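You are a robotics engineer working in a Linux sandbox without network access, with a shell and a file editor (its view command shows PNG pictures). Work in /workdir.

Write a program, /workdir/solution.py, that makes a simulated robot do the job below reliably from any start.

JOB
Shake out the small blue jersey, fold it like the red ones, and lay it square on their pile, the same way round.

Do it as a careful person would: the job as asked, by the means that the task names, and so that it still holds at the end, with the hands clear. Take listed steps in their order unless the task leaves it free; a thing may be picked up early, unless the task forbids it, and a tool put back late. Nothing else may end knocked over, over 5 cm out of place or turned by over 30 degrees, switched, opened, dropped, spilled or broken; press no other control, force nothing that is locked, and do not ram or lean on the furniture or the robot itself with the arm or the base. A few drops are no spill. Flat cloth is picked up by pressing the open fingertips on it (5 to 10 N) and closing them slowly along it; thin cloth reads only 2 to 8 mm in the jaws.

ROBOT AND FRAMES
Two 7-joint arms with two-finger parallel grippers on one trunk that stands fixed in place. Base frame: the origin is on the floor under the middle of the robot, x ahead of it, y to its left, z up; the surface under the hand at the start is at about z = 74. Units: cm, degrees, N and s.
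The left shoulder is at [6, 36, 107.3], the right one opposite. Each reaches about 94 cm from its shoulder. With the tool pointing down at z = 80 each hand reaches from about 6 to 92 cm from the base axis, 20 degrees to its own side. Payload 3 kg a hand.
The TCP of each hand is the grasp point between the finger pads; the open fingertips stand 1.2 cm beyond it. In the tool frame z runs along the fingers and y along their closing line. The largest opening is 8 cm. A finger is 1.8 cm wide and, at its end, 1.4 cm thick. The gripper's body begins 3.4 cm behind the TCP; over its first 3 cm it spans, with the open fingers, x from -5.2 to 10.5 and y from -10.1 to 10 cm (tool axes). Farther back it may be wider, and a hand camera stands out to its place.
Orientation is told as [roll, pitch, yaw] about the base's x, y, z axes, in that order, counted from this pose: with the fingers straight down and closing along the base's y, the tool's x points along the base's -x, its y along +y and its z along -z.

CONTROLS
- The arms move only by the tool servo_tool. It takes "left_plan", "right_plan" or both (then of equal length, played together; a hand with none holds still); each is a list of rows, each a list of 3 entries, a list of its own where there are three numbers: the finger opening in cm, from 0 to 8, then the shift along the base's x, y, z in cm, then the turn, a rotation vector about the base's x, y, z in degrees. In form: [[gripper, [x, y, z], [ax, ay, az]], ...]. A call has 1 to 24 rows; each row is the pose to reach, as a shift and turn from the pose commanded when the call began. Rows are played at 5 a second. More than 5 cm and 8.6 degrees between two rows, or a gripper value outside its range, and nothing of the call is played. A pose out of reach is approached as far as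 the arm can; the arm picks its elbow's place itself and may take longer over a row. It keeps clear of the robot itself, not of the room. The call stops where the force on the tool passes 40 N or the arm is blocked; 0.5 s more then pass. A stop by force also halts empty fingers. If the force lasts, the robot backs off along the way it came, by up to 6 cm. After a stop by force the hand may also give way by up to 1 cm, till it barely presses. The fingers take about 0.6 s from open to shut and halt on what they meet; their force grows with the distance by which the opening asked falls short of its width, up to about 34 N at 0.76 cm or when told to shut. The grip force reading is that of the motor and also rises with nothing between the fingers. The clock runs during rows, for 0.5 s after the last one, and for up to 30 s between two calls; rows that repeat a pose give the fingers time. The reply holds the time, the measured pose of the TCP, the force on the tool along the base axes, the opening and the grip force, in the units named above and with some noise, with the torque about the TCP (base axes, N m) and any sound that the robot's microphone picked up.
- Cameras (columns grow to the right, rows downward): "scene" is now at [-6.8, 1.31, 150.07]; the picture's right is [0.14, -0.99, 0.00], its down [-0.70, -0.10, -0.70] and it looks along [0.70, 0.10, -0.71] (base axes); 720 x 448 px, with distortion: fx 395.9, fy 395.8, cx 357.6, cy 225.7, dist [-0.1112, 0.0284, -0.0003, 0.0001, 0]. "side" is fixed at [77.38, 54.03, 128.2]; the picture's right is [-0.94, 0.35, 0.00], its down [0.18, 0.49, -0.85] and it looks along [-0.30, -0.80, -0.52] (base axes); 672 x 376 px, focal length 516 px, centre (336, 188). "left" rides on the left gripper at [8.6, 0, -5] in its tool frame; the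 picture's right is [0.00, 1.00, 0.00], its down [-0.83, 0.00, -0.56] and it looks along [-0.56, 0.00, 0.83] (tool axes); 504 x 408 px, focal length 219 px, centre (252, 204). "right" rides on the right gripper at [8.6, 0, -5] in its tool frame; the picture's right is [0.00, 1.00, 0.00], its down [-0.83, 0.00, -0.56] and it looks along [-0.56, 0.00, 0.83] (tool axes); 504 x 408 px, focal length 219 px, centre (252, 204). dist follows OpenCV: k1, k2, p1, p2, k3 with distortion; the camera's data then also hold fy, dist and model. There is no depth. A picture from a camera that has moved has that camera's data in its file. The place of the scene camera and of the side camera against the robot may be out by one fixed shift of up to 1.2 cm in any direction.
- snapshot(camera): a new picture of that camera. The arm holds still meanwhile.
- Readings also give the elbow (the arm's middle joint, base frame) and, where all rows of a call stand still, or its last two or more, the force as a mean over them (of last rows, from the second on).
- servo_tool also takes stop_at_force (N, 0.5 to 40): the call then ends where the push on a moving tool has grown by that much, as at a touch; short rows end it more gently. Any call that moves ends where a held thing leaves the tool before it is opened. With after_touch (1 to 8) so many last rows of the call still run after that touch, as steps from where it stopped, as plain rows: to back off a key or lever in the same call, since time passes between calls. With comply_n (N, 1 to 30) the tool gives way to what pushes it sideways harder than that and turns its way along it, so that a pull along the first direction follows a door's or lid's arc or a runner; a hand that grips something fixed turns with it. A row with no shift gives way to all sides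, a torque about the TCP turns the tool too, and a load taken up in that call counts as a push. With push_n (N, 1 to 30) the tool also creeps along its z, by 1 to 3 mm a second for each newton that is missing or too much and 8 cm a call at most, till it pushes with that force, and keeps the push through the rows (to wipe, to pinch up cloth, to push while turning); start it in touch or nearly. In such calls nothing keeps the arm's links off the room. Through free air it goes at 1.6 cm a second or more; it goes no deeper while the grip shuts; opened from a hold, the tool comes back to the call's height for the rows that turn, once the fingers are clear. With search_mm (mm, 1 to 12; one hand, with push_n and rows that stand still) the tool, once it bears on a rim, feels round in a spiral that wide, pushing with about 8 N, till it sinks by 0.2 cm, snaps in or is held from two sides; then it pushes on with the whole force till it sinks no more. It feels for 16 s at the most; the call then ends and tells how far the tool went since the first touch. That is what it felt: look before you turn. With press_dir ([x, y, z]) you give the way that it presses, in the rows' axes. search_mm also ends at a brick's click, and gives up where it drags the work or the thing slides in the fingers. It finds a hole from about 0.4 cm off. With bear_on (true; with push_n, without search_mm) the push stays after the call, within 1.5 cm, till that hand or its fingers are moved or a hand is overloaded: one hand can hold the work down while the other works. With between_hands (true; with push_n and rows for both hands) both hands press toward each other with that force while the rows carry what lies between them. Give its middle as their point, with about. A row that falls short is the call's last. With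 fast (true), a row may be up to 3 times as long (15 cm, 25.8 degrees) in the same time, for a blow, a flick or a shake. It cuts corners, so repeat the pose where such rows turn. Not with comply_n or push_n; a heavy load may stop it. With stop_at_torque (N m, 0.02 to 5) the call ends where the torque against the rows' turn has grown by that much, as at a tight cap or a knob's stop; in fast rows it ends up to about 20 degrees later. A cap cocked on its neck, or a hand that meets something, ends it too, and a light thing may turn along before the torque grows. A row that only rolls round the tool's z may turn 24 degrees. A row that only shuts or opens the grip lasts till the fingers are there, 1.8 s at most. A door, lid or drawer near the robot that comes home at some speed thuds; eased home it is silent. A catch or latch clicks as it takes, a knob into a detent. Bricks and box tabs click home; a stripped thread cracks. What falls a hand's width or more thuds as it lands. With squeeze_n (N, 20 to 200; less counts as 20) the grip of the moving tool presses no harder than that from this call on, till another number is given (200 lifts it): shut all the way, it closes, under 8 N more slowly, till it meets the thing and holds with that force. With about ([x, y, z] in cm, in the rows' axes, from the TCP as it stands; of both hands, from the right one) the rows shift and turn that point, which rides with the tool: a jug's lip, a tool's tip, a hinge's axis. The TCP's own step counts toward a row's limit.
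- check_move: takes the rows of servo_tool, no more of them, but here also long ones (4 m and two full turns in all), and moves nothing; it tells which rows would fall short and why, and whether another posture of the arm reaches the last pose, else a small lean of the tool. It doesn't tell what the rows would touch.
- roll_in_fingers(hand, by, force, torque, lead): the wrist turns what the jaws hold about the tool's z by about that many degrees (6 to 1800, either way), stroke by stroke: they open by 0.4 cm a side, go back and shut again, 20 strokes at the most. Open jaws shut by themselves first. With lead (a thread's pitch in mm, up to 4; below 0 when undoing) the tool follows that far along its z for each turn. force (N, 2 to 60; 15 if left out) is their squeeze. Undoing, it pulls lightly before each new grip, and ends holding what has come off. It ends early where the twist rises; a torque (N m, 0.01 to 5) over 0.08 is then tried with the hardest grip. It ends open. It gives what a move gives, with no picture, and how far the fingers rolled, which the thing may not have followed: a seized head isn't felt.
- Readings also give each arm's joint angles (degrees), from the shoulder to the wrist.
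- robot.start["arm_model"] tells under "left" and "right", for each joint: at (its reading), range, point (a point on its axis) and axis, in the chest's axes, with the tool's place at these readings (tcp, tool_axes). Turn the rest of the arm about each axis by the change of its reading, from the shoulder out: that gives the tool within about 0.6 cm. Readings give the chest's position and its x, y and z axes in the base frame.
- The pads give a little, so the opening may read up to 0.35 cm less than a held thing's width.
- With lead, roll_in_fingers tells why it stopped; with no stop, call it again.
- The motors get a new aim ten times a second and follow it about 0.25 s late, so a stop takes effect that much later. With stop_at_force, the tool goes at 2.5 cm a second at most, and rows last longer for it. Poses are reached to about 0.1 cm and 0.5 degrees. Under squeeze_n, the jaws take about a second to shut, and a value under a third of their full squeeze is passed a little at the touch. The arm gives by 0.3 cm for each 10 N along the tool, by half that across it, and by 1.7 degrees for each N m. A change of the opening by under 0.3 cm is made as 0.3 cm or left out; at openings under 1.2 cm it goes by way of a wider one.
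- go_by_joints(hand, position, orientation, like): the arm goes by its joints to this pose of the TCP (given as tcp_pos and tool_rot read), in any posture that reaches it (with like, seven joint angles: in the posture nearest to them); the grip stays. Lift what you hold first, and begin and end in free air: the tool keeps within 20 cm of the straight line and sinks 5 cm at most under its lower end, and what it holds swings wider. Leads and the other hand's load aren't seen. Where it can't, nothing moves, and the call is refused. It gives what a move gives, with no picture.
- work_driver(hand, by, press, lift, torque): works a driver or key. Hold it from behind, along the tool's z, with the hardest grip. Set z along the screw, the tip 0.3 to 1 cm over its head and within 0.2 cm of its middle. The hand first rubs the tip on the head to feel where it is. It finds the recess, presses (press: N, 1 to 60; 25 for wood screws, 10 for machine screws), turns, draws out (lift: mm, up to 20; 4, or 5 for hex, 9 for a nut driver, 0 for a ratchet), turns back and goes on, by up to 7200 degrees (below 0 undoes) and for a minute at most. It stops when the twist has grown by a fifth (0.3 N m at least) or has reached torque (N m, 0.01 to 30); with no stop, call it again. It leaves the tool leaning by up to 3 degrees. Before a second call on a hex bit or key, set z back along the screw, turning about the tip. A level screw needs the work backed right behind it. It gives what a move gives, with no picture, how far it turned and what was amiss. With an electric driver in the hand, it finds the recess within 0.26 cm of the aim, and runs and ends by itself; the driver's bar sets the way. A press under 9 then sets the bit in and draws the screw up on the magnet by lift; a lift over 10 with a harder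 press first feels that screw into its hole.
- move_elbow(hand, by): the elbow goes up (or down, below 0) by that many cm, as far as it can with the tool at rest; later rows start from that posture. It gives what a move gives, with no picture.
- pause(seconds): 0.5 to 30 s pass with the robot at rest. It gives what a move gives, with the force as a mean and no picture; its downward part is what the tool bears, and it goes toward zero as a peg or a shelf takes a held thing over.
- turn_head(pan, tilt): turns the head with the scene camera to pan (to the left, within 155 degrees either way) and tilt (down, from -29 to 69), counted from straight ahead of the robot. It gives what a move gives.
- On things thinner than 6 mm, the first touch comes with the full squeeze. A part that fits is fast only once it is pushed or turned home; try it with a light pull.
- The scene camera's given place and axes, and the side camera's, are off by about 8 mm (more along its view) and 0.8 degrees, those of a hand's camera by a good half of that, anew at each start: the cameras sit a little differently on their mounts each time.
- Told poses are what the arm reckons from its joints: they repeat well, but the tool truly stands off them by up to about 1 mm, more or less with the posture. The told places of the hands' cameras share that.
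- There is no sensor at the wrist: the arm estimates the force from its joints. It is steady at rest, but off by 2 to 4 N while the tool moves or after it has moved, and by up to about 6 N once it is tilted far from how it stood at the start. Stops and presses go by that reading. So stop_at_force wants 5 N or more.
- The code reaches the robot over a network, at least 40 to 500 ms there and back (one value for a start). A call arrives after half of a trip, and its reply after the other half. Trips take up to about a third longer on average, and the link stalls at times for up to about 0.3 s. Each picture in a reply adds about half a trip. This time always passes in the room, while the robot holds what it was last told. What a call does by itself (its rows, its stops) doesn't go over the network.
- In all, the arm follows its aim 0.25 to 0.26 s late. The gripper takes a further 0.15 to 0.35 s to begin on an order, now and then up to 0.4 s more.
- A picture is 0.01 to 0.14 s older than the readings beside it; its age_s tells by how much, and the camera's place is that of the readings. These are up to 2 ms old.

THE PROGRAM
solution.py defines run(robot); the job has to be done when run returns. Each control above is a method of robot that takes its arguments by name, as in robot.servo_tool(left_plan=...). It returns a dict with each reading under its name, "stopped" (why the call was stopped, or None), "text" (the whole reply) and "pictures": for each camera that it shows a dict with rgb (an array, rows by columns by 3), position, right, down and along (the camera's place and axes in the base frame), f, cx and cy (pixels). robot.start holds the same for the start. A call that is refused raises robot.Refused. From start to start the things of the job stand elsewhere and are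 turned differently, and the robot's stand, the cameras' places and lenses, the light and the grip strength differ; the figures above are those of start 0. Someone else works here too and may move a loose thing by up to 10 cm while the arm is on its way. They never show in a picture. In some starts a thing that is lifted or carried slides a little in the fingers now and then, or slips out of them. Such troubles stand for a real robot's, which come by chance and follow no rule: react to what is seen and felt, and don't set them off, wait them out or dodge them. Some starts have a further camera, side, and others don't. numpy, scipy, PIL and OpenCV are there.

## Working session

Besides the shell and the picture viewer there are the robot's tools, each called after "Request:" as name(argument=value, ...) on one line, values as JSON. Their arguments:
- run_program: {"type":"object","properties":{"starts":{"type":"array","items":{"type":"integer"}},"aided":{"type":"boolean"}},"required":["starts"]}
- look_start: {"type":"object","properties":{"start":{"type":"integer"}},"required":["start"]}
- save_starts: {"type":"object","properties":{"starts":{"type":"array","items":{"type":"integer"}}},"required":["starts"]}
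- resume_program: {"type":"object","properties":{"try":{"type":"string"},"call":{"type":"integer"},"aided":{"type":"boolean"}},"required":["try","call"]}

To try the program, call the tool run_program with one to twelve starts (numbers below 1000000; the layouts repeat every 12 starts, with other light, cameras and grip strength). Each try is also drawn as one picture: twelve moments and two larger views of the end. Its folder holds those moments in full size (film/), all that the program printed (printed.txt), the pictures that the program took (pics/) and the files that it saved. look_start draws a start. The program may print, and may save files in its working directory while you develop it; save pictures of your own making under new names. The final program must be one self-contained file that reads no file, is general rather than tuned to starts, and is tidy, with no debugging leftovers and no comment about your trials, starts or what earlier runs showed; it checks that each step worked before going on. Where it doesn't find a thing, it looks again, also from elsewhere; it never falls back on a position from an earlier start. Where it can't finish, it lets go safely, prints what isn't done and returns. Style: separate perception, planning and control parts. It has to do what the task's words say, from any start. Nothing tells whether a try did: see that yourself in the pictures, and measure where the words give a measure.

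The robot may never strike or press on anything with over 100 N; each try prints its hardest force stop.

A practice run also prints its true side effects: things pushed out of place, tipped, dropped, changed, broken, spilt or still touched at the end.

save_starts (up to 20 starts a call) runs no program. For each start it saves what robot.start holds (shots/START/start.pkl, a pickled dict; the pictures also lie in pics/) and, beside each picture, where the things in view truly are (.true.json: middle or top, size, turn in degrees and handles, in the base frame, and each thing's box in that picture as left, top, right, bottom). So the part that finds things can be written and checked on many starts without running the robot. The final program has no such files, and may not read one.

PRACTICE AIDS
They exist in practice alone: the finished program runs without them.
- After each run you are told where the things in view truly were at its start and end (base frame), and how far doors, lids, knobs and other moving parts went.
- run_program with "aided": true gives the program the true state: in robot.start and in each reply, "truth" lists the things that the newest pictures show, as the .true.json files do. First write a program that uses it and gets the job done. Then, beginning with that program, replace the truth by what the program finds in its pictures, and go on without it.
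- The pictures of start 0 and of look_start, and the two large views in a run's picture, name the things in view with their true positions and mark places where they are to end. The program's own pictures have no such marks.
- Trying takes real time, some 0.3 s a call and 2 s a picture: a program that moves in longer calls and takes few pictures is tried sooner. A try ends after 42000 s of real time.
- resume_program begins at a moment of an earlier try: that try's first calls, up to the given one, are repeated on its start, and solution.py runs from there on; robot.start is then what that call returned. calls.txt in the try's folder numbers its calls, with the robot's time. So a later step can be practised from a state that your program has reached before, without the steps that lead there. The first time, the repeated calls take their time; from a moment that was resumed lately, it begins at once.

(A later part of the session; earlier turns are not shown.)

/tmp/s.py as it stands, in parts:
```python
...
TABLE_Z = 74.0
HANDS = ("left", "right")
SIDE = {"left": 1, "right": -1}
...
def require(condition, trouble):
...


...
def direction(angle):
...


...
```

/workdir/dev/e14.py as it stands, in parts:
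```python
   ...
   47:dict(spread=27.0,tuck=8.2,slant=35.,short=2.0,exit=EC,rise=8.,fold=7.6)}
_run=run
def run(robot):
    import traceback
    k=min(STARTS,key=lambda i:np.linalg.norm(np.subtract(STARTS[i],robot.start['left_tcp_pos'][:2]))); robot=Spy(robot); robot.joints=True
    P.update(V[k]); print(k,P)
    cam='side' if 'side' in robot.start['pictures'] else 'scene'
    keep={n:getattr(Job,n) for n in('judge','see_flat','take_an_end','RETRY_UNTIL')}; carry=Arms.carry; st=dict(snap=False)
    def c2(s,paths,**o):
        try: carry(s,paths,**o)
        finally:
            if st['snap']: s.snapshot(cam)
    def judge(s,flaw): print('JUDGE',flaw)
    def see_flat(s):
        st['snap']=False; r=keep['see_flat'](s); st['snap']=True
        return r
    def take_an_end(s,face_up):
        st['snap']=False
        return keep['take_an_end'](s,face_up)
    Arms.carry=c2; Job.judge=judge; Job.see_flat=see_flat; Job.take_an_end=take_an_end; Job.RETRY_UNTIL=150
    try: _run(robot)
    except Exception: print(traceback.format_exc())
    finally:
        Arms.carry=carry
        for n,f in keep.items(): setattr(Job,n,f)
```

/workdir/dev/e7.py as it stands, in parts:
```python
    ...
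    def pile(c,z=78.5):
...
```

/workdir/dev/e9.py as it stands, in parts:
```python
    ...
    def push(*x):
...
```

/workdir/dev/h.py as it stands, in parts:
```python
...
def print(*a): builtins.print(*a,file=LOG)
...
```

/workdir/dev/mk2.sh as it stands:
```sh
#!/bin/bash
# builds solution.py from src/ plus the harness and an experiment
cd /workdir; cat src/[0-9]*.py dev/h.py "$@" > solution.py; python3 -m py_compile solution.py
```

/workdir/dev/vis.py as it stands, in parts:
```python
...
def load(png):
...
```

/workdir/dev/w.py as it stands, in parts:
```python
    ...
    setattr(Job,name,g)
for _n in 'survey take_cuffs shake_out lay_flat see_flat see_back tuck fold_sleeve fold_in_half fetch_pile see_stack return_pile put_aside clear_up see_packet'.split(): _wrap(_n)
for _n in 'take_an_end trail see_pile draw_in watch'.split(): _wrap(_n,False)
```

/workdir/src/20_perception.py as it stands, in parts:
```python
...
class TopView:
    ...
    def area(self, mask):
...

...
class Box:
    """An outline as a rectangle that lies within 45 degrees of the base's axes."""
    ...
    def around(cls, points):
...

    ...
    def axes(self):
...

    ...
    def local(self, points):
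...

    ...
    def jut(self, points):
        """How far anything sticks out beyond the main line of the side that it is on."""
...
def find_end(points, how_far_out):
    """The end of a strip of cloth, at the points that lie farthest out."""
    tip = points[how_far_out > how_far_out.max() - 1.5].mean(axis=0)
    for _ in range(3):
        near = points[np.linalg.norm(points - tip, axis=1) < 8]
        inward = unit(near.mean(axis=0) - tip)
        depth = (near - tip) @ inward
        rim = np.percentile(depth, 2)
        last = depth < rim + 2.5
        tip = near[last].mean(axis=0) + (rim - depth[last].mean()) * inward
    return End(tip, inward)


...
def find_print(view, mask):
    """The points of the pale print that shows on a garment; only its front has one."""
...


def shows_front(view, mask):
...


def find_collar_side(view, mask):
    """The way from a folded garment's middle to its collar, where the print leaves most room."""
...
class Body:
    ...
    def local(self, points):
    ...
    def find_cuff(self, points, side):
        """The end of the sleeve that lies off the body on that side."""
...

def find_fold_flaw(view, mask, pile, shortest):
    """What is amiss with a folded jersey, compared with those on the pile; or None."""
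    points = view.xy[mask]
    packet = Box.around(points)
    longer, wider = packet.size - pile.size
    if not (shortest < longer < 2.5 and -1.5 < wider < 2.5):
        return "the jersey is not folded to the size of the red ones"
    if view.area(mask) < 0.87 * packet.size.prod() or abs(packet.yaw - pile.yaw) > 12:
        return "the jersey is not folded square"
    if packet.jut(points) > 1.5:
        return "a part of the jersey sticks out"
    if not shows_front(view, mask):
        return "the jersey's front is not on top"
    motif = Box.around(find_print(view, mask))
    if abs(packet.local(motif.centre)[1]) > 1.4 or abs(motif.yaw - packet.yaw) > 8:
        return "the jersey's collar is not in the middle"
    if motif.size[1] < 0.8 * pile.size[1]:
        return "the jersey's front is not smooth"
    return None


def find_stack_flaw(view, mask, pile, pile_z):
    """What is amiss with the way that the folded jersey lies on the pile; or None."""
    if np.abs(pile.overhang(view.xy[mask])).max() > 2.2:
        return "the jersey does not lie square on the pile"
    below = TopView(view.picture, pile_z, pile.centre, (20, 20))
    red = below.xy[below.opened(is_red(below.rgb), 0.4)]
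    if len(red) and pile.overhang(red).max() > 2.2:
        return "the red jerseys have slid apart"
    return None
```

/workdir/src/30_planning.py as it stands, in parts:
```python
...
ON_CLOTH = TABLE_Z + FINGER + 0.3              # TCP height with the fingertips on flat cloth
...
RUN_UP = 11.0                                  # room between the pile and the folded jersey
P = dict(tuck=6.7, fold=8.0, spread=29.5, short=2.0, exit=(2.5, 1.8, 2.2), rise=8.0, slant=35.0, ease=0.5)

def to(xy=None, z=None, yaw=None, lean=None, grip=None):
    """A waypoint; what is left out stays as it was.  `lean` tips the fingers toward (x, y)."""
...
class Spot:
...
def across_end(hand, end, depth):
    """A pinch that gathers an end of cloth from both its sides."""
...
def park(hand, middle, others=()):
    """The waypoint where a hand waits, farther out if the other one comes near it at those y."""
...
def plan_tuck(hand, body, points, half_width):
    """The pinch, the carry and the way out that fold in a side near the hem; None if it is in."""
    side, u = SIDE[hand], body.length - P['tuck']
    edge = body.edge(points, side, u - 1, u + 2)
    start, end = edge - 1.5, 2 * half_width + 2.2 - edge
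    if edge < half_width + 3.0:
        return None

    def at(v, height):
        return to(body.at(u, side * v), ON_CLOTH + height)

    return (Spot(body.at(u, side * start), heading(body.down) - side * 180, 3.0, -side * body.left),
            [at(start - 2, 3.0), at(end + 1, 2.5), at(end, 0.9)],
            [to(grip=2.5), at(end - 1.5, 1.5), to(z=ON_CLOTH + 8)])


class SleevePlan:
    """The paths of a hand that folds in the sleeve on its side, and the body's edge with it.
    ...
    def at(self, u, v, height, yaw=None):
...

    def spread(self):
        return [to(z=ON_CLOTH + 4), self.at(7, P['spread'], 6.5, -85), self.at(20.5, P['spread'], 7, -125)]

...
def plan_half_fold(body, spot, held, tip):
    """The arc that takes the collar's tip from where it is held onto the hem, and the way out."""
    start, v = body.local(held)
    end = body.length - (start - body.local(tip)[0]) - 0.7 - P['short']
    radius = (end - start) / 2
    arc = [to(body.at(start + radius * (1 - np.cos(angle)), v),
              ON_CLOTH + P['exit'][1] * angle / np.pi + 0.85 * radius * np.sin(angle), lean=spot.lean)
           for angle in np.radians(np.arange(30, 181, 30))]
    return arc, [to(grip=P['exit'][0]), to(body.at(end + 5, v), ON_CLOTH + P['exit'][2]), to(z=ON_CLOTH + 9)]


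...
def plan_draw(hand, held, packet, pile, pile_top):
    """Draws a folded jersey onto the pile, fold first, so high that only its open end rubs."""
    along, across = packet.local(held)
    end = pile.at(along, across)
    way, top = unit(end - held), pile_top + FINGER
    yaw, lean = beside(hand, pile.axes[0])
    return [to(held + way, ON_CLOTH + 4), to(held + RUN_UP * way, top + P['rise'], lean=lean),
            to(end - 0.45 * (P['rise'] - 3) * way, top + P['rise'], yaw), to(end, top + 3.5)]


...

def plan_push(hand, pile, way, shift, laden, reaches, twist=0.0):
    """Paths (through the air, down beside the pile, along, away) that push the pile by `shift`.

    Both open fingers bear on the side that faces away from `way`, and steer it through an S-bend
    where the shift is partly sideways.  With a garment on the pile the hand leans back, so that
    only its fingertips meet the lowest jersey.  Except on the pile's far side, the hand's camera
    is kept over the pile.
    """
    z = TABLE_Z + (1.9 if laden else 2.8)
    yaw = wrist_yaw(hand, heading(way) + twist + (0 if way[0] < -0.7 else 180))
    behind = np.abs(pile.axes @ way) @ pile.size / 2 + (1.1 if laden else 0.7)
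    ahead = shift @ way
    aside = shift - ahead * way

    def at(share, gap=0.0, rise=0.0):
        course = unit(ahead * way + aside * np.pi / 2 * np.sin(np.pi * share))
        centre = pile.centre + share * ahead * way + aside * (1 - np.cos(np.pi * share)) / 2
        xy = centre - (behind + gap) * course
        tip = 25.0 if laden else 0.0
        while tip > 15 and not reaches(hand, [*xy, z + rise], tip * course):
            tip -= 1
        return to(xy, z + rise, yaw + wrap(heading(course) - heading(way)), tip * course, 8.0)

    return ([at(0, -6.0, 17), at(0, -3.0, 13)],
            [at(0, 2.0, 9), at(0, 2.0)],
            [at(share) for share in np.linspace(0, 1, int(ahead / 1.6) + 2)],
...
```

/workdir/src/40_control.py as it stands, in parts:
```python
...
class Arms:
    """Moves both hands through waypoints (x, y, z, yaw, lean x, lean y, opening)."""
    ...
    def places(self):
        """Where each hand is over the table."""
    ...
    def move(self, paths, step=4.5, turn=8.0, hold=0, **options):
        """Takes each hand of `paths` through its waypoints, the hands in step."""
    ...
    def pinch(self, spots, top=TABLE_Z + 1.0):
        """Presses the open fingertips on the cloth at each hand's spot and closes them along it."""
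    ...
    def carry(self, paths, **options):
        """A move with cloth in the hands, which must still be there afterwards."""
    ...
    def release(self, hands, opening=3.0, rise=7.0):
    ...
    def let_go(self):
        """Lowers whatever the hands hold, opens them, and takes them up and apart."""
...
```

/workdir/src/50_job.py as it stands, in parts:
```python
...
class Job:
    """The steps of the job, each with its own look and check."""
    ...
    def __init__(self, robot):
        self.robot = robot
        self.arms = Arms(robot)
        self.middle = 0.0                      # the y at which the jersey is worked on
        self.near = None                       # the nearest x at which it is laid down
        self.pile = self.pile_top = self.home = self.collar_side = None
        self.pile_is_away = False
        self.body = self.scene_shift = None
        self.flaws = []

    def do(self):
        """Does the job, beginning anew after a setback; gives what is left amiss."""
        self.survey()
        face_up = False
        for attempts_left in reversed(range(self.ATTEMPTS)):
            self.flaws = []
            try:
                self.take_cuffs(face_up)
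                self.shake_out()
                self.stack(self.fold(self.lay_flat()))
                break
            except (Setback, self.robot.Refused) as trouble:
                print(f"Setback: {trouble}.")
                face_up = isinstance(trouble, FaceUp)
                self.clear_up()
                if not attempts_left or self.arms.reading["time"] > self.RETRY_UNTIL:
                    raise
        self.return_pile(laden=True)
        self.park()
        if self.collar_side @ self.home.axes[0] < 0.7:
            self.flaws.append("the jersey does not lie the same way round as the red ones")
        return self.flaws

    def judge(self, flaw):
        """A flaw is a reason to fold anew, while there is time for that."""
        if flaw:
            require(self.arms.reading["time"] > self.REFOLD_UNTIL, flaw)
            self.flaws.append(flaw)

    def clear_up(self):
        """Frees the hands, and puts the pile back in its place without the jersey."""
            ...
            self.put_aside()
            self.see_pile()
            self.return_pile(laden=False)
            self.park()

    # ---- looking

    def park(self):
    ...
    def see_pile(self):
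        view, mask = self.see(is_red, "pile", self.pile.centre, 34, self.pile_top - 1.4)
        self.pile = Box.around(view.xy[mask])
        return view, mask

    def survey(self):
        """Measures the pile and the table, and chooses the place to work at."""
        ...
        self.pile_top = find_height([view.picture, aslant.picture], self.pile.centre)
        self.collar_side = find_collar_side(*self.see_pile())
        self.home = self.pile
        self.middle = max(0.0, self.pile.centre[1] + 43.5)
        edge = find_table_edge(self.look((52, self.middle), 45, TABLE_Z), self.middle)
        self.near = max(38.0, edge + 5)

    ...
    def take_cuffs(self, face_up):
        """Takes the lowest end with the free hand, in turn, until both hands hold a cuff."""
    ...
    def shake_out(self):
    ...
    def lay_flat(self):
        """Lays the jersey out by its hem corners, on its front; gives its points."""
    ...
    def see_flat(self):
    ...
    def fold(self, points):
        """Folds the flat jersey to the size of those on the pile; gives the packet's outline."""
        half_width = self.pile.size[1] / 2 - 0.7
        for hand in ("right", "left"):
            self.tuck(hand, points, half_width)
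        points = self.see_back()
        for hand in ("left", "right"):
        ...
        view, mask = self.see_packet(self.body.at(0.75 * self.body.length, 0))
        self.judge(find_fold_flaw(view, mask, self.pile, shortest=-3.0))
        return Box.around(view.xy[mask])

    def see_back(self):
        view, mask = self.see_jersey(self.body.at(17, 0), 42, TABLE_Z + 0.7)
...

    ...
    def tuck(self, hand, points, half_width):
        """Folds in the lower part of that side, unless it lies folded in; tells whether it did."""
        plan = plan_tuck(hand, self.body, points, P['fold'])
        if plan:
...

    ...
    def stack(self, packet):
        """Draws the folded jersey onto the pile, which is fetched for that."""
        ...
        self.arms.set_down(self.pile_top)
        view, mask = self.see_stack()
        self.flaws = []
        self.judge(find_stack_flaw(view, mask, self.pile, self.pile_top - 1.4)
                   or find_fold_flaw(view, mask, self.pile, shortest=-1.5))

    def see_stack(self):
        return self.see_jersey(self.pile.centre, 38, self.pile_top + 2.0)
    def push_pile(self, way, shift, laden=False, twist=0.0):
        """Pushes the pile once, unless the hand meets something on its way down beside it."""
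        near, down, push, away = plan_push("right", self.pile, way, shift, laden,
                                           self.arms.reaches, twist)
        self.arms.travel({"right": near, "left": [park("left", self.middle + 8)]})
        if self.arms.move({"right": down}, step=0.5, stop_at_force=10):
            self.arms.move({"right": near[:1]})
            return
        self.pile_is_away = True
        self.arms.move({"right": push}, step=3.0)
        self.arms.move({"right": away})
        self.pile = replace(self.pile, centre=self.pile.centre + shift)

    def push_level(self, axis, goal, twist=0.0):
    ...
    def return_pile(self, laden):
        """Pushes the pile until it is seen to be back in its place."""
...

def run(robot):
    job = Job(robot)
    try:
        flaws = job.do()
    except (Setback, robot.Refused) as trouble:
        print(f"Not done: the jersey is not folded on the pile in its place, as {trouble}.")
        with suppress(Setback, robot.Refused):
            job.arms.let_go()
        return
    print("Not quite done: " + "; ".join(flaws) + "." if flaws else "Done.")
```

```bash
cd /workdir; python3 - <<'E'
import re
def sub(f,a,b):
    s=open(f).read(); assert s.count(a)==1,(f,a,s.count(a)); open(f,'w').write(s.replace(a,b))
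p='src/20_perception.py'
sub(p,'''    tip = points[how_far_out > how_far_out.max() - 1.5].mean(axis=0)
''','''    close = np.linalg.norm(points - points[np.argmax(how_far_out)], axis=1) < 7
    tip = points[close & (how_far_out > how_far_out.max() - 1.5)].mean(axis=0)
''')
s=open(p).read(); i=s.index('def find_fold_flaw'); j=s.index('def find_stack_flaw')
s=s[:i]+'''def find_fold_flaw(view, mask, pile, leeway=1.0):
    """What is amiss with a folded jersey, compared with those on the pile; or None."""
    points = view.xy[mask]
    packet = Box.around(points)
    longer, wider = packet.size - pile.size
    if not (-1.6 * leeway < longer < 2.5 and -1.6 < wider < 2.5):
        return "the jersey is not folded to the size of the red ones"
    if view.area(mask) < (1 - 0.13 * leeway) * packet.size.prod() or abs(packet.yaw - pile.yaw) > 10 * leeway:
        return "the jersey is not folded square"
    if packet.jut(points) > 1.4 * leeway:
        return "a part of the jersey sticks out"
    if not shows_front(view, mask):
        return "the jersey's front is not on top"
    motif = Box.around(find_print(view, mask))
    along, across = packet.local(motif.centre)
    if abs(across) > 1.3 * leeway or abs(motif.yaw - packet.yaw) > 9 * leeway:
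        return "the jersey's collar is not in the middle"
    if along < -2.2 - 1.1 * leeway:
        return "the jersey's collar does not lie on its hem"
    if motif.size[1] < 0.8 * pile.size[1]:
        return "the jersey's front is not smooth"
    return None


'''+s[j:]
open(p,'w').write(s)
p='src/30_planning.py'
sub(p,"P = dict(tuck=6.7, fold=8.0, spread=29.5, short=2.0, exit=(2.5, 1.8, 2.2), rise=8.0, slant=35.0, ease=0.5)",
 "P = dict(spread=28.5, short=1.5, exit=(2.8, 2.4, 2.8, 4.0), slant=34.0, ease=0.5, smooth=33.0)")
sub(p,"body.length - P['tuck']","body.length - 6.7")
sub(p,'''    def spread(self):
''','''    def out(self):
        return [to(z=ON_CLOTH + 4), self.at(7, 30, 5, -85), self.at(19, P['smooth'], 4.5, -115)]

    def back(self):
        return [self.at(8, 30, 4.5, -85), self.at(-1, 26.5, 2.5, -60)]

    def spread(self):
''')
sub(p,"to(body.at(end + 5, v), ON_CLOTH + P['exit'][2])","to(body.at(end + P['exit'][3], v), ON_CLOTH + P['exit'][2])")
sub(p,'''    end = pile.at(along, across)
''','''    end = pile.at(along + 0.4, across)
''')
sub(p,'''    return [to(held + way, ON_CLOTH + 4), to(held + RUN_UP * way, top + P['rise'], lean=lean),
            to(end - 0.45 * (P['rise'] - 3) * way, top + P['rise'], yaw), to(end, top + 3.5)]''',
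'''    return [to(held + way, ON_CLOTH + 4), to(held + RUN_UP * way, top + 10, lean=lean),
            to(end - 3.2 * way, top + 10, yaw), to(end, top + 3.5)]''')
sub(p,"def plan_push(hand, pile, way, shift, laden, reaches, twist=0.0):","def plan_push(hand, pile, way, shift, laden, twist, room, reaches):")
sub(p,'''    is kept over the pile.
''','''    is kept over the pile.  The hand is turned by `twist`, and comes down `room` from the pile.
''')
sub(p,'''    ahead = shift @ way
''','''    room += 4.7 * abs(direction(twist)[1])
    ahead = shift @ way
''')
sub(p,"[at(0, 2.0, 9), at(0, 2.0)],","[at(0, room, 9), at(0, room)],")
p='src/50_job.py'
sub(p,'''        self.pile_is_away = False
        self.body''','''        self.pile_is_away = False
        self.misses = 0                        # how often in a row a hand came down on the pile
        self.body''')
sub(p,'''                self.take_cuffs(face_up)
                self.shake_out()
''','''                self.take_cuffs(face_up)
                self.shake_out()
''')
sub(p,'''            self.return_pile(laden=False)
            self.park()
''','''            self.return_pile(laden=False)
        else:
            self.follow_pile()
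        self.park()
''')
sub(p,'''    def survey(self):''','''    def follow_pile(self):
        """Looks at the pile in its place, which is a new one if someone else has moved it."""
        self.see_pile()
        if self.home is None or np.linalg.norm(self.pile.centre - self.home.centre) > 3.5:
            self.home = self.pile
            self.middle = max(0.0, self.home.centre[1] + 43.5)

    def survey(self):''')
sub(p,'''        self.collar_side = find_collar_side(*self.see_pile())
        self.home = self.pile
        self.middle = max(0.0, self.pile.centre[1] + 43.5)
''','''        self.collar_side = find_collar_side(*self.follow_pile())
''')
sub(p,'''        self.see_pile()
        if self.home is None or''','''        seen = self.see_pile()
        if self.home is None or''')
sub(p,'''            self.middle = max(0.0, self.home.centre[1] + 43.5)
''','''            self.middle = max(0.0, self.home.centre[1] + 43.5)
        return seen
''')
sub(p,'''        self.see_pile()
        if np.linalg.norm(self.pile.centre - self.home.centre) > 3.5:
            self.home = self.pile              # someone else has moved it
''','''        self.follow_pile()
''')
sub(p,'''        half_width = self.pile.size[1] / 2 - 0.7
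''','''        half_width = self.pile.size[1] / 2 - 0.7
        if P['smooth']:
            points = self.smooth(points)
''')
sub(p,'''    def see_back(self):''','''    def smooth(self, points):
        """Draws both sleeves out at once, which opens them and flattens the chest."""
        plans = {hand: SleevePlan(hand, self.body) for hand in HANDS}
        self.arms.pinch({hand: across_end(hand, self.body.find_cuff(points, SIDE[hand]), 2.5)
                         for hand in HANDS}, TABLE_Z + 1.5)
        self.arms.carry({hand: plans[hand].out() for hand in HANDS})
        self.arms.carry({hand: plans[hand].back() for hand in HANDS})
        self.arms.release(HANDS, 4.0)
        return self.see_flat()

    def see_back(self):''')
sub(p,"find_fold_flaw(view, mask, self.pile, shortest=-3.0)","find_fold_flaw(view, mask, self.pile, leeway=1.7)")
sub(p,'''self.pile_top - 1.4)
                   or find_fold_flaw(view, mask, self.pile, shortest=-1.5))''','''self.pile_top - 1.4)
                   or find_fold_flaw(view, mask, self.pile))''')
sub(p,"plan_tuck(hand, self.body, points, P['fold'])","plan_tuck(hand, self.body, points, half_width)")
sub(p,'''        near, down, push, away = plan_push("right", self.pile, way, shift, laden,
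                                           self.arms.reaches, twist)''','''        near, down, push, away = plan_push("right", self.pile, way, shift, laden, np.clip(twist, -10, 10),
                                           2.5 + 1.5 * self.misses, self.arms.reaches)''')
sub(p,'''            self.arms.move({"right": near[:1]})
            return
        self.pile_is_away = True
''','''            self.arms.move({"right": near[:1]})
            self.misses = min(self.misses + 1, 2)
            return
        self.pile_is_away, self.misses = True, 0
''')
E
grep -n "pile Box\|  pile" keep/021/*/log.txt | awk -F'size=' '{print substr($2,1,22)}' | sort | uniq -c | sort -k2 | head -60
```

```text
      1 array([16. , 18.7]), y
      1 array([16.1, 18.6]), y
      1 array([16.4, 18.1]), y
      1 array([16.4, 19.2]), y
      1 array([16.7, 18.6]), y
      1 array([16.9, 18.3]), y
      1 array([17. , 18.4]), y
      1 array([17. , 18.9]), y
      1 array([17.3, 19.1]), y
      1 array([17.4, 18.7]), y
      2 array([17.6, 17.2]), y
      1 array([17.6, 17.3]), y
      2 array([17.6, 17.4]), y
      1 array([17.7, 17.4]), y
      1 array([17.8, 17.3]), y
      2 array([17.8, 17.4]), y
      3 array([17.8, 17.6]), y
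      1 array([17.9, 17.4]), y
      3 array([17.9, 17.5]), y
      3 array([17.9, 17.6]), y
      3 array([17.9, 17.7]), y
      1 array([18. , 17.5]), y
     14 array([18. , 17.6]), y
      4 array([18. , 17.7]), y
      6 array([18. , 17.8]), y
      1 array([18. , 18.4]), y
      1 array([18.1, 17.9]), y
      3 array([18.2, 17.6]), y
      1 array([18.2, 18.1]), y
      3 array([18.2, 18.2]), y
      1 array([18.3, 17.5]), y
      1 array([18.4, 17.6]), y
      1 array([18.5, 17.4]), y
      1 array([18.5, 17.7]), y
      1 array([18.7, 17.6]), y
```

```bash
cd /workdir; python3 - <<'E'
def sub(f,a,b):
    s=open(f).read(); assert s.count(a)==1,(f,a,s.count(a)); open(f,'w').write(s.replace(a,b))
p='src/20_perception.py'
sub(p,"(-1.6 * leeway < longer < 2.5 and -1.6 < wider < 2.5)","(-2.0 * leeway < longer < 2.5 and -1.5 < wider < 2.5)")
p='src/50_job.py'
s=open(p).read(); i=s.index('    def do(self):'); j=s.index('    def judge(self')
s=s[:i]+'''    def do(self):
        """Does the job, beginning anew after a setback; gives what is left amiss."""
        self.survey()
        setback = None
        for attempts_left in reversed(range(self.ATTEMPTS)):
            try:
                if setback:
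                    self.clear_up()
                self.take_cuffs(face_up=isinstance(setback, FaceUp))
                self.shake_out()
                self.stack(self.fold(self.lay_flat()))
                break
            except self.troubles as trouble:
                print(f"Setback: {trouble}.")
                setback = trouble
                if not attempts_left or self.arms.reading["time"] > self.RETRY_UNTIL:
                    self.clear_up()
                    raise
        self.return_pile(laden=True)
        flaw = self.find_flaw()
        self.park()
        return flaw

'''+s[j:]
open(p,'w').write(s)
sub(p,'''        if flaw:
            require(self.arms.reading["time"] > self.REFOLD_UNTIL, flaw)
            self.flaws.append(flaw)
''','''        require(not flaw or self.arms.reading["time"] > self.REFOLD_UNTIL, flaw)
''')
sub(p,'''        self.flaws = []

    def do''','''
    def do''')
sub(p,'''        self.robot = robot
        self.arms = Arms(robot)
''','''        self.troubles = (Setback, robot.Refused, ValueError)
        self.arms = Arms(robot)
''')
sub(p,'''        view, mask = self.see_stack()
        self.flaws = []
        self.judge(find_stack_flaw(view, mask, self.pile, self.pile_top - 1.4)
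                   or find_fold_flaw(view, mask, self.pile))

''','''        self.judge(self.find_flaw())

    def find_flaw(self):
        """Looks at the jersey on the pile; tells what is amiss with it, if anything."""
        view, mask = self.see_stack()
        return (find_stack_flaw(view, mask, self.pile, self.pile_top - 1.4)
                or find_fold_flaw(view, mask, self.pile))

''')
sub(p,'''        self.arms.move({"right": push}, step=3.0)
        self.arms.move({"right": away})
        self.pile = replace(self.pile, centre=self.pile.centre + shift)
''','''        with suppress(Setback):                # the look that follows tells how far the pile went
            self.arms.move({"right": push}, step=3.0)
        short = push[-1][:2] - self.arms.places()["right"]
        self.arms.move({"right": [to(point[:2] - short, point[2]) for point in away]})
        self.pile = replace(self.pile, centre=self.pile.centre + shift - short)
''')
s=open(p).read(); i=s.index('def run(robot):')
s=s[:i]+'''def run(robot):
    job = Job(robot)
    try:
        flaw = job.do()
    except job.troubles as trouble:
        print(f"Not done: the jersey is not folded on the pile in its place, as {trouble}.")
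        with suppress(*job.troubles):
            job.arms.let_go()
        return
    print(f"Not quite done: {flaw}." if flaw else "Done.")
'''
open(p,'w').write(s)
sub(p,'''        flaw = self.find_flaw()
        self.park()
        return flaw
''','''        flaw = self.find_flaw()
        self.park()
        if self.collar_side @ self.home.axes[0] < 0.7:
            return "the jersey does not lie the same way round as the red ones"
        return flaw
''')
sub(p,'''        seen = self.see_pile()
        if self.home is None or np.linalg.norm(self.pile.centre - self.home.centre) > 3.5:
''','''        seen = self.see_pile()
        if self.home is None or (np.linalg.norm(self.pile.centre - self.home.centre) > 3.5
                                 and np.allclose(self.pile.size, self.home.size, atol=2.0)):
''')
E
grep -n "self.robot" src/50_job.py
python3 - <<'E'
import pickle
print({k:[round(float(x),2) for x in pickle.load(open(f'/workdir/shots/{k}/start.pkl','rb'))['left_tcp_pos'][:2]] for k in range(48,60)})
print({k:'side' in pickle.load(open(f'/workdir/shots/{k}/start.pkl','rb'))['pictures'] for k in range(48,60)})
E
```

```text
{48: [52.62, 20.98], 49: [51.6, 28.16], 50: [65.28, 19.77], 51: [56.18, 18.52], 52: [48.48, 22.43], 53: [62.91, 18.99], 54: [48.99, 24.92], 55: [64.35, 25.65], 56: [64.54, 11.53], 57: [59.89, 26.86], 58: [60.93, 27.93], 59: [60.47, 14.23]}
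{48: True, 49: True, 50: True, 51: True, 52: True, 53: True, 54: True, 55: True, 56: True, 57: True, 58: True, 59: True}
```

```bash
cd /workdir; python3 - <<'E'
s=open('dev/e14.py').read()
i=s.index('_run=run')
head='''STARTS={48: [52.62, 20.98], 49: [51.6, 28.16], 50: [65.28, 19.77], 51: [56.18, 18.52], 52: [48.48, 22.43], 53: [62.91, 18.99], 54: [48.99, 24.92], 55: [64.35, 25.65], 56: [64.54, 11.53], 57: [59.89, 26.86], 58: [60.93, 27.93], 59: [60.47, 14.23]}
EA=(2.5,1.8,2.2,5.0); EB=(2.8,2.4,2.8,4.0); EC=(3.0,2.2,5.0,1.5)
V={48:dict(smooth=33.0,exit=EA),49:dict(smooth=33.0,exit=EB),50:dict(smooth=33.0,exit=EC),
   51:dict(smooth=0,exit=EA),52:dict(smooth=0,exit=EB),53:dict(smooth=0,exit=EC),
   54:dict(smooth=34.5,exit=EB),55:dict(smooth=34.5,exit=EC),56:dict(smooth=34.5,exit=EA),
   57:dict(smooth=0,exit=EB),58:dict(smooth=31.5,exit=EC),59:dict(smooth=31.5,exit=EB)}
'''
open('dev/e15.py','w').write(head+s[i:].replace('RETRY_UNTIL=150','RETRY_UNTIL=180'))
w=open('dev/w.py').read().replace("see_flat see_back tuck","see_flat smooth see_back tuck"); open('dev/w.py','w').write(w)
E
dev/mk2.sh dev/w.py dev/e15.py && python3 dev/mock.py 48 49 50 51 53 54 && grep -E "Setback|Traceback|Error|Done|done|JUDGE" /tmp/mock/log.txt; cat src/[0-9]*.py > solution.py; for f in faceup stack fold slip; do echo $f; FAULT=$f python3 dev/mock.py 49 50; done
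```

```text
48 t 327
49 t 307
50 t 328
51 t 288
53 t 289
54 t 327
JUDGE None
JUDGE None
Done.
JUDGE None
JUDGE None
Done.
JUDGE None
JUDGE None
Done.
JUDGE None
JUDGE None
Done.
JUDGE None
JUDGE None
Done.
JUDGE None
JUDGE None
Done.
faceup
Setback: the jersey lies on its back.
Done.
49 t 374
Setback: the jersey lies on its back.
Done.
50 t 394
stack
Setback: the jersey does not lie square on the pile.
Done.
49 t 614
Setback: the jersey does not lie square on the pile.
Done.
50 t 654
fold
Setback: the jersey is not folded to the size of the red ones.
Done.
49 t 480
Setback: the jersey is not folded to the size of the red ones.
Done.
50 t 517
slip
Setback: the left hand holds no cloth.
Done.
49 t 429
Setback: the left hand holds no cloth.
Done.
50 t 449
```

```bash
cd /workdir; dev/mk2.sh dev/w.py dev/e15.py; rm -rf keep/src022; cp -r src keep/src022
```

```text
(no output)
```

Request:
run_program(starts=[48,49,50,51,52,53,54,55,56,57,58,59], aided=true)

```text
start 48: the program ran to its end; ended at 323 s after 175 calls; force stops 0; side effects: none; picture: runs/023_start48/film.png
truly, at the start (base frame, cm): small blue jersey middle [69.5, 1.0, 76.2], its own corners (two of the hem, then the upper outer ends) [[63.6, -0.7, 74.2], [62.0, 4.6, 74.2], [71.2, 4.2, 75.4], [76.9, 1.1, 75.7]], the middle of its top edge [68.2, 13.2, 74.2], 20% lying open; folded red jersey middle [67.5, -40.6, 77.8], turned -89.0 degrees; folded red jersey middle [67.0, -41.0, 75.3], turned -91.0 degrees
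truly, at the end (base frame, cm): small blue jersey middle [67.8, -40.4, 80.7], its own corners (two of the hem, then the upper outer ends) [[75.1, -47.5, 81.1], [74.9, -35.4, 80.9], [70.6, -41.8, 80.5], [70.5, -36.3, 81.1]], the middle of its top edge [76.7, -39.0, 79.8], 21% lying open; hall light switch middle [55.0, -59.6, 110.9], turned to 50.0 degrees (shut 0.0, open 50.0); folded red jersey middle [68.9, -40.8, 77.8], turned -89.0 degrees; folded red jersey middle [68.8, -41.0, 75.3], turned -90.0 degrees
truly, parts that move: hall light switch turns from 0 (shut) to 50 (open) degrees: 50 at the start, 50 to 50 on the way, 50 at the end

start 49: the program ran to its end; ended at 405 s after 187 calls; force stops 0; side effects: none; picture: runs/023_start49/film.png
truly, at the start (base frame, cm): small blue jersey middle [63.2, 9.1, 76.2], its own corners (two of the hem, then the upper outer ends) [[57.1, 10.1, 74.2], [57.9, 15.6, 74.2], [66.1, 11.3, 75.4], [69.9, 5.9, 75.7]], the middle of its top edge [67.2, 20.6, 74.2], 20% lying open; folded red jersey middle [62.5, -35.6, 77.8], turned -89.0 degrees; folded red jersey middle [62.0, -36.0, 75.3], turned -91.0 degrees; hall light switch middle [50.0, -54.6, 110.9], turned to 50.0 degrees (shut 0.0, open 50.0)
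truly, at the end (base frame, cm): small blue jersey middle [61.4, -36.1, 80.6], its own corners (two of the hem, then the upper outer ends) [[69.7, -41.4, 80.1], [67.5, -30.9, 80.3], [64.8, -38.9, 80.8], [62.3, -31.6, 82.1]], the middle of its top edge [69.8, -35.8, 79.7], 23% lying open; hall light switch middle [50.0, -54.6, 110.9], turned to 50.0 degrees (shut 0.0, open 50.0); folded red jersey middle [63.2, -35.6, 77.8], turned -90.0 degrees; folded red jersey middle [63.0, -35.7, 75.3], turned -91.0 degrees
truly, parts that move: hall light switch turns from 0 (shut) to 50 (open) degrees: 50 at the start, 50 to 50 on the way, 50 at the end

start 50: the program ran to its end; ended at 323 s after 189 calls; force stops 0; side effects: none; picture: runs/023_start50/film.png
truly, at the start (base frame, cm): small blue jersey middle [64.5, -6.6, 76.2], its own corners (two of the hem, then the upper outer ends) [[58.3, -6.2, 74.2], [58.6, -0.7, 74.2], [67.2, -4.2, 75.4], [71.5, -9.1, 75.7]], the middle of its top edge [67.4, 5.2, 74.2], 20% lying open; folded red jersey middle [67.5, -50.6, 77.8], turned -89.0 degrees; hall light switch middle [55.0, -69.6, 110.9], turned to 50.0 degrees (shut 0.0, open 50.0); folded red jersey middle [67.0, -51.0, 75.3], turned -91.0 degrees
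truly, at the end (base frame, cm): small blue jersey middle [67.6, -49.3, 80.6], its own corners (two of the hem, then the upper outer ends) [[75.1, -52.9, 80.6], [72.8, -43.1, 80.2], [67.3, -54.6, 80.7], [71.8, -47.4, 80.0]], the middle of its top edge [76.5, -50.9, 79.7], 23% lying open; folded red jersey middle [68.7, -49.9, 77.8], turned -89.0 degrees; hall light switch middle [55.0, -69.6, 110.9], turned to 50.0 degrees (shut 0.0, open 50.0); folded red jersey middle [68.7, -50.3, 75.3], turned -91.0 degrees
truly, parts that move: hall light switch turns from 0 (shut) to 50 (open) degrees: 50 at the start, 50 to 50 on the way, 50 at the end

start 51: the program ran to its end; ended at 330 s after 174 calls; force stops 0; side effects: none; picture: runs/023_start51/film.png
truly, at the start (base frame, cm): small blue jersey middle [68.1, -4.0, 76.2], its own corners (two of the hem, then the upper outer ends) [[62.0, -4.6, 74.2], [61.6, 1.0, 74.2], [70.5, -1.3, 75.4], [75.4, -5.5, 75.7]], the middle of its top edge [69.4, 8.1, 74.2], 20% lying open; hall light switch middle [55.0, -59.6, 110.9], turned to 50.0 degrees (shut 0.0, open 50.0); folded red jersey middle [67.5, -40.6, 77.8], turned -89.0 degrees; folded red jersey middle [67.0, -41.0, 75.3], turned -91.0 degrees
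truly, at the end (base frame, cm): small blue jersey middle [66.6, -39.8, 80.6], its own corners (two of the hem, then the upper outer ends) [[71.5, -47.3, 80.0], [72.7, -37.2, 79.8], [71.0, -42.3, 80.3], [71.0, -36.3, 80.9]], the middle of its top edge [74.8, -41.0, 79.9], 23% lying open; hall light switch middle [55.0, -59.6, 110.9], turned to 50.0 degrees (shut 0.0, open 50.0); folded red jersey middle [68.0, -39.5, 77.8], turned -89.0 degrees; folded red jersey middle [68.0, -39.8, 75.3], turned -91.0 degrees
truly, parts that move: hall light switch turns from 0 (shut) to 50 (open) degrees: 50 at the start, 50 to 50 on the way, 50 at the end

start 52: the program ran to its end; ended at 289 s after 172 calls; force stops 0; side effects: none; picture: runs/023_start52/film.png
truly, at the start (base frame, cm): small blue jersey middle [72.6, -5.1, 76.2], its own corners (two of the hem, then the upper outer ends) [[66.5, -6.1, 74.2], [65.6, -0.6, 74.2], [74.7, -2.1, 75.4], [80.0, -5.9, 75.7]], the middle of its top edge [72.9, 7.1, 74.2], 20% lying open; hall light switch middle [60.0, -59.6, 110.9], turned to 50.0 degrees (shut 0.0, open 50.0); folded red jersey middle [72.5, -40.6, 77.8], turned -89.0 degrees; folded red jersey middle [72.0, -41.0, 75.3], turned -91.0 degrees
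truly, at the end (base frame, cm): small blue jersey middle [72.1, -40.8, 80.6], its own corners (two of the hem, then the upper outer ends) [[78.3, -46.2, 81.0], [77.4, -35.5, 80.2], [73.0, -49.4, 79.1], [76.8, -36.2, 81.1]], the middle of its top edge [81.6, -39.0, 79.9], 23% lying open; hall light switch middle [60.0, -59.6, 110.9], turned to 50.0 degrees (shut 0.0, open 50.0); folded red jersey middle [73.5, -40.7, 77.8], turned -88.0 degrees; folded red jersey middle [73.4, -41.0, 75.3], turned -91.0 degrees
truly, parts that move: hall light switch turns from 0 (shut) to 50 (open) degrees: 50 at the start, 50 to 50 on the way, 50 at the end

start 53: the program ran to its end; ended at 306 s after 178 calls; force stops 0; side effects: none; picture: runs/023_start53/film.png
truly, at the start (base frame, cm): small blue jersey middle [76.5, -13.6, 76.2], its own corners (two of the hem, then the upper outer ends) [[70.3, -13.0, 74.2], [70.9, -7.5, 74.2], [79.3, -11.4, 75.4], [83.3, -16.5, 75.7]], the middle of its top edge [79.9, -2.0, 74.2], 20% lying open
truly, at the end (base frame, cm): small blue jersey middle [72.3, -50.5, 80.7], its own corners (two of the hem, then the upper outer ends) [[79.8, -56.3, 81.1], [79.8, -45.8, 80.3], [71.0, -58.3, 80.6], [74.9, -46.0, 81.3]], the middle of its top edge [81.0, -50.6, 79.8], 22% lying open; hall light switch middle [60.0, -69.6, 110.9], turned to 50.0 degrees (shut 0.0, open 50.0); folded red jersey middle [73.6, -50.4, 77.8], turned -89.0 degrees; folded red jersey middle [73.5, -50.6, 75.3], turned -91.0 degrees
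truly, parts that move: hall light switch turns from 0 (shut) to 50 (open) degrees: 50 at the start, 50 to 50 on the way, 50 at the end

start 54: the program ran to its end; ended at 254 s after 155 calls; force stops 1, the hardest at 40 N; side effects: none; picture: runs/023_start54/film.png
truly, at the start (base frame, cm): small blue jersey middle [71.1, 1.9, 76.2], its own corners (two of the hem, then the upper outer ends) [[65.3, 3.9, 74.2], [67.2, 9.2, 74.2], [74.4, 3.5, 75.4], [77.1, -2.5, 75.7]], the middle of its top edge [77.2, 12.4, 74.2], 20% lying open; folded red jersey middle [67.5, -35.6, 77.8], turned -89.0 degrees; hall light switch middle [55.0, -54.6, 110.9], turned to 50.0 degrees (shut 0.0, open 50.0); folded red jersey middle [67.0, -36.0, 75.3], turned -91.0 degrees
truly, at the end (base frame, cm): small blue jersey middle [71.1, 7.3, 75.9], its own corners (two of the hem, then the upper outer ends) [[78.1, 1.9, 75.2], [77.2, 12.9, 75.1], [69.7, 0.9, 76.2], [74.1, 8.6, 75.4]], the middle of its top edge [75.9, 7.0, 77.7], 20% lying open; hall light switch middle [55.0, -54.6, 110.9], turned to 50.0 degrees (shut 0.0, open 50.0); folded red jersey middle [67.1, -36.0, 75.3], turned -91.0 degrees; folded red jersey middle [71.6, -40.5, 77.8], turned -110.0 degrees
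truly, parts that move: hall light switch turns from 0 (shut) to 50 (open) degrees: 50 at the start, 50 to 50 on the way, 50 at the end

start 55: the program ran to its end; ended at 335 s after 195 calls; force stops 0; side effects: none; picture: runs/023_start55/film.png
truly, at the start (base frame, cm): small blue jersey middle [69.5, 3.6, 76.2], its own corners (two of the hem, then the upper outer ends) [[63.7, 5.8, 74.2], [65.7, 11.0, 74.2], [72.8, 5.1, 75.4], [75.4, -0.9, 75.7]], the middle of its top edge [75.9, 14.0, 74.2], 20% lying open; folded red jersey middle [67.5, -40.6, 77.8], turned -89.0 degrees; folded red jersey middle [67.0, -41.0, 75.3], turned -91.0 degrees
truly, at the end (base frame, cm): small blue jersey middle [67.1, -40.2, 80.5], its own corners (two of the hem, then the upper outer ends) [[75.9, -44.1, 80.5], [74.3, -35.6, 81.3], [70.5, -42.8, 80.7], [69.7, -37.0, 81.0]], the middle of its top edge [75.3, -40.4, 79.7], 24% lying open; folded red jersey middle [68.5, -40.6, 77.8], turned -88.0 degrees; folded red jersey middle [68.4, -40.8, 75.3], turned -90.0 degrees
truly, parts that move: hall light switch turns from 0 (shut) to 50 (open) degrees: 50 at the start, 50 to 50 on the way, 50 at the end

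start 56: the program ran to its end; ended at 469 s after 220 calls; force stops 0; side effects: none; picture: runs/023_start56/film.png
truly, at the start (base frame, cm): small blue jersey middle [70.9, -9.1, 76.2], its own corners (two of the hem, then the upper outer ends) [[64.7, -9.5, 74.2], [64.4, -3.9, 74.2], [73.3, -6.4, 75.4], [78.1, -10.8, 75.7]], the middle of its top edge [72.4, 3.0, 74.2], 20% lying open; folded red jersey middle [67.5, -50.6, 77.8], turned -89.0 degrees; folded red jersey middle [67.0, -51.0, 75.3], turned -91.0 degrees; hall light switch middle [55.0, -69.6, 110.9], turned to 50.0 degrees (shut 0.0, open 50.0)
truly, at the end (base frame, cm): small blue jersey middle [67.7, -50.4, 80.6], its own corners (two of the hem, then the upper outer ends) [[75.7, -53.0, 80.2], [77.9, -47.0, 79.0], [70.4, -52.0, 81.3], [69.6, -45.5, 80.2]], the middle of its top edge [76.3, -51.1, 80.6], 22% lying open; folded red jersey middle [68.4, -50.6, 77.8], turned -90.0 degrees; hall light switch middle [55.0, -69.6, 110.9], turned to 50.0 degrees (shut 0.0, open 50.0); folded red jersey middle [68.2, -50.8, 75.3], turned -91.0 degrees
truly, parts that move: hall light switch turns from 0 (shut) to 50 (open) degrees: 50 at the start, 50 to 50 on the way, 50 at the end

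start 57: the program ran to its end; ended at 303 s after 176 calls; force stops 0; side effects: none; picture: runs/023_start57/film.png
truly, at the start (base frame, cm): small blue jersey middle [66.6, 2.4, 76.2], its own corners (two of the hem, then the upper outer ends) [[60.9, 4.8, 74.2], [63.0, 9.9, 74.2], [70.0, 3.9, 75.4], [72.5, -2.2, 75.7]], the middle of its top edge [73.2, 12.7, 74.2], 20% lying open; folded red jersey middle [62.5, -35.6, 77.8], turned -89.0 degrees; folded red jersey middle [62.0, -36.0, 75.3], turned -91.0 degrees; hall light switch middle [50.0, -54.6, 110.9], turned to 50.0 degrees (shut 0.0, open 50.0)
truly, at the end (base frame, cm): small blue jersey middle [63.2, -34.8, 80.8], its own corners (two of the hem, then the upper outer ends) [[67.7, -43.4, 79.6], [71.7, -29.4, 80.4], [67.0, -36.8, 79.6], [65.6, -32.3, 79.9]], the middle of its top edge [71.7, -36.2, 79.7], 21% lying open; folded red jersey middle [64.2, -34.9, 77.8], turned -89.0 degrees; hall light switch middle [50.0, -54.6, 110.9], turned to 50.0 degrees (shut 0.0, open 50.0); folded red jersey middle [64.1, -35.1, 75.3], turned -91.0 degrees
truly, parts that move: hall light switch turns from 0 (shut) to 50 (open) degrees: 50 at the start, 50 to 50 on the way, 50 at the end

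start 58: the program ran to its end; ended at 373 s after 195 calls; force stops 0; side effects: none; picture: runs/023_start58/film.png
truly, at the start (base frame, cm): small blue jersey middle [65.7, 4.0, 76.2], its own corners (two of the hem, then the upper outer ends) [[59.7, 5.2, 74.2], [60.9, 10.7, 74.2], [68.8, 5.9, 75.4], [72.3, 0.4, 75.7]], the middle of its top edge [70.5, 15.2, 74.2], 19% lying open; folded red jersey middle [67.5, -40.6, 77.8], turned -89.0 degrees; hall light switch middle [55.0, -59.6, 110.9], turned to 50.0 degrees (shut 0.0, open 50.0); folded red jersey middle [67.0, -41.0, 75.3], turned -91.0 degrees
truly, at the end (base frame, cm): small blue jersey middle [68.4, -40.4, 80.6], its own corners (two of the hem, then the upper outer ends) [[77.5, -44.1, 79.9], [77.6, -34.8, 81.3], [72.7, -44.2, 80.9], [68.6, -34.8, 81.0]], the middle of its top edge [76.1, -38.6, 79.8], 22% lying open; hall light switch middle [55.0, -59.6, 110.9], turned to 50.0 degrees (shut 0.0, open 50.0); folded red jersey middle [68.0, -40.4, 77.8], turned -89.0 degrees; folded red jersey middle [68.2, -40.8, 75.3], turned -90.0 degrees
truly, parts that move: hall light switch turns from 0 (shut) to 50 (open) degrees: 50 at the start, 50 to 50 on the way, 50 at the end

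start 59: the program ran to its end; ended at 402 s after 175 calls; force stops 0; side effects: none; picture: runs/023_start59/film.png
truly, at the start (base frame, cm): small blue jersey middle [76.1, -5.9, 76.2], its own corners (two of the hem, then the upper outer ends) [[69.9, -5.4, 74.2], [70.5, 0.2, 74.2], [78.9, -3.6, 75.4], [83.0, -8.7, 75.7]], the middle of its top edge [79.5, 5.8, 74.2], 19% lying open; folded red jersey middle [72.5, -50.6, 77.8], turned -89.0 degrees; folded red jersey middle [72.0, -51.0, 75.3], turned -91.0 degrees
truly, at the end (base frame, cm): small blue jersey middle [72.3, -51.0, 80.8], its own corners (two of the hem, then the upper outer ends) [[78.7, -59.1, 79.3], [80.2, -46.0, 81.0], [72.2, -58.3, 80.5], [75.5, -47.3, 81.0]], the middle of its top edge [80.8, -51.8, 79.9], 21% lying open; hall light switch middle [60.0, -69.6, 110.9], turned to 50.0 degrees (shut 0.0, open 50.0); folded red jersey middle [73.2, -50.4, 77.8], turned -90.0 degrees; folded red jersey middle [73.1, -50.6, 75.3], turned -91.0 degrees
truly, parts that move: hall light switch turns from 0 (shut) to 50 (open) degrees: 50 at the start, 50 to 50 on the way, 50 at the end
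```

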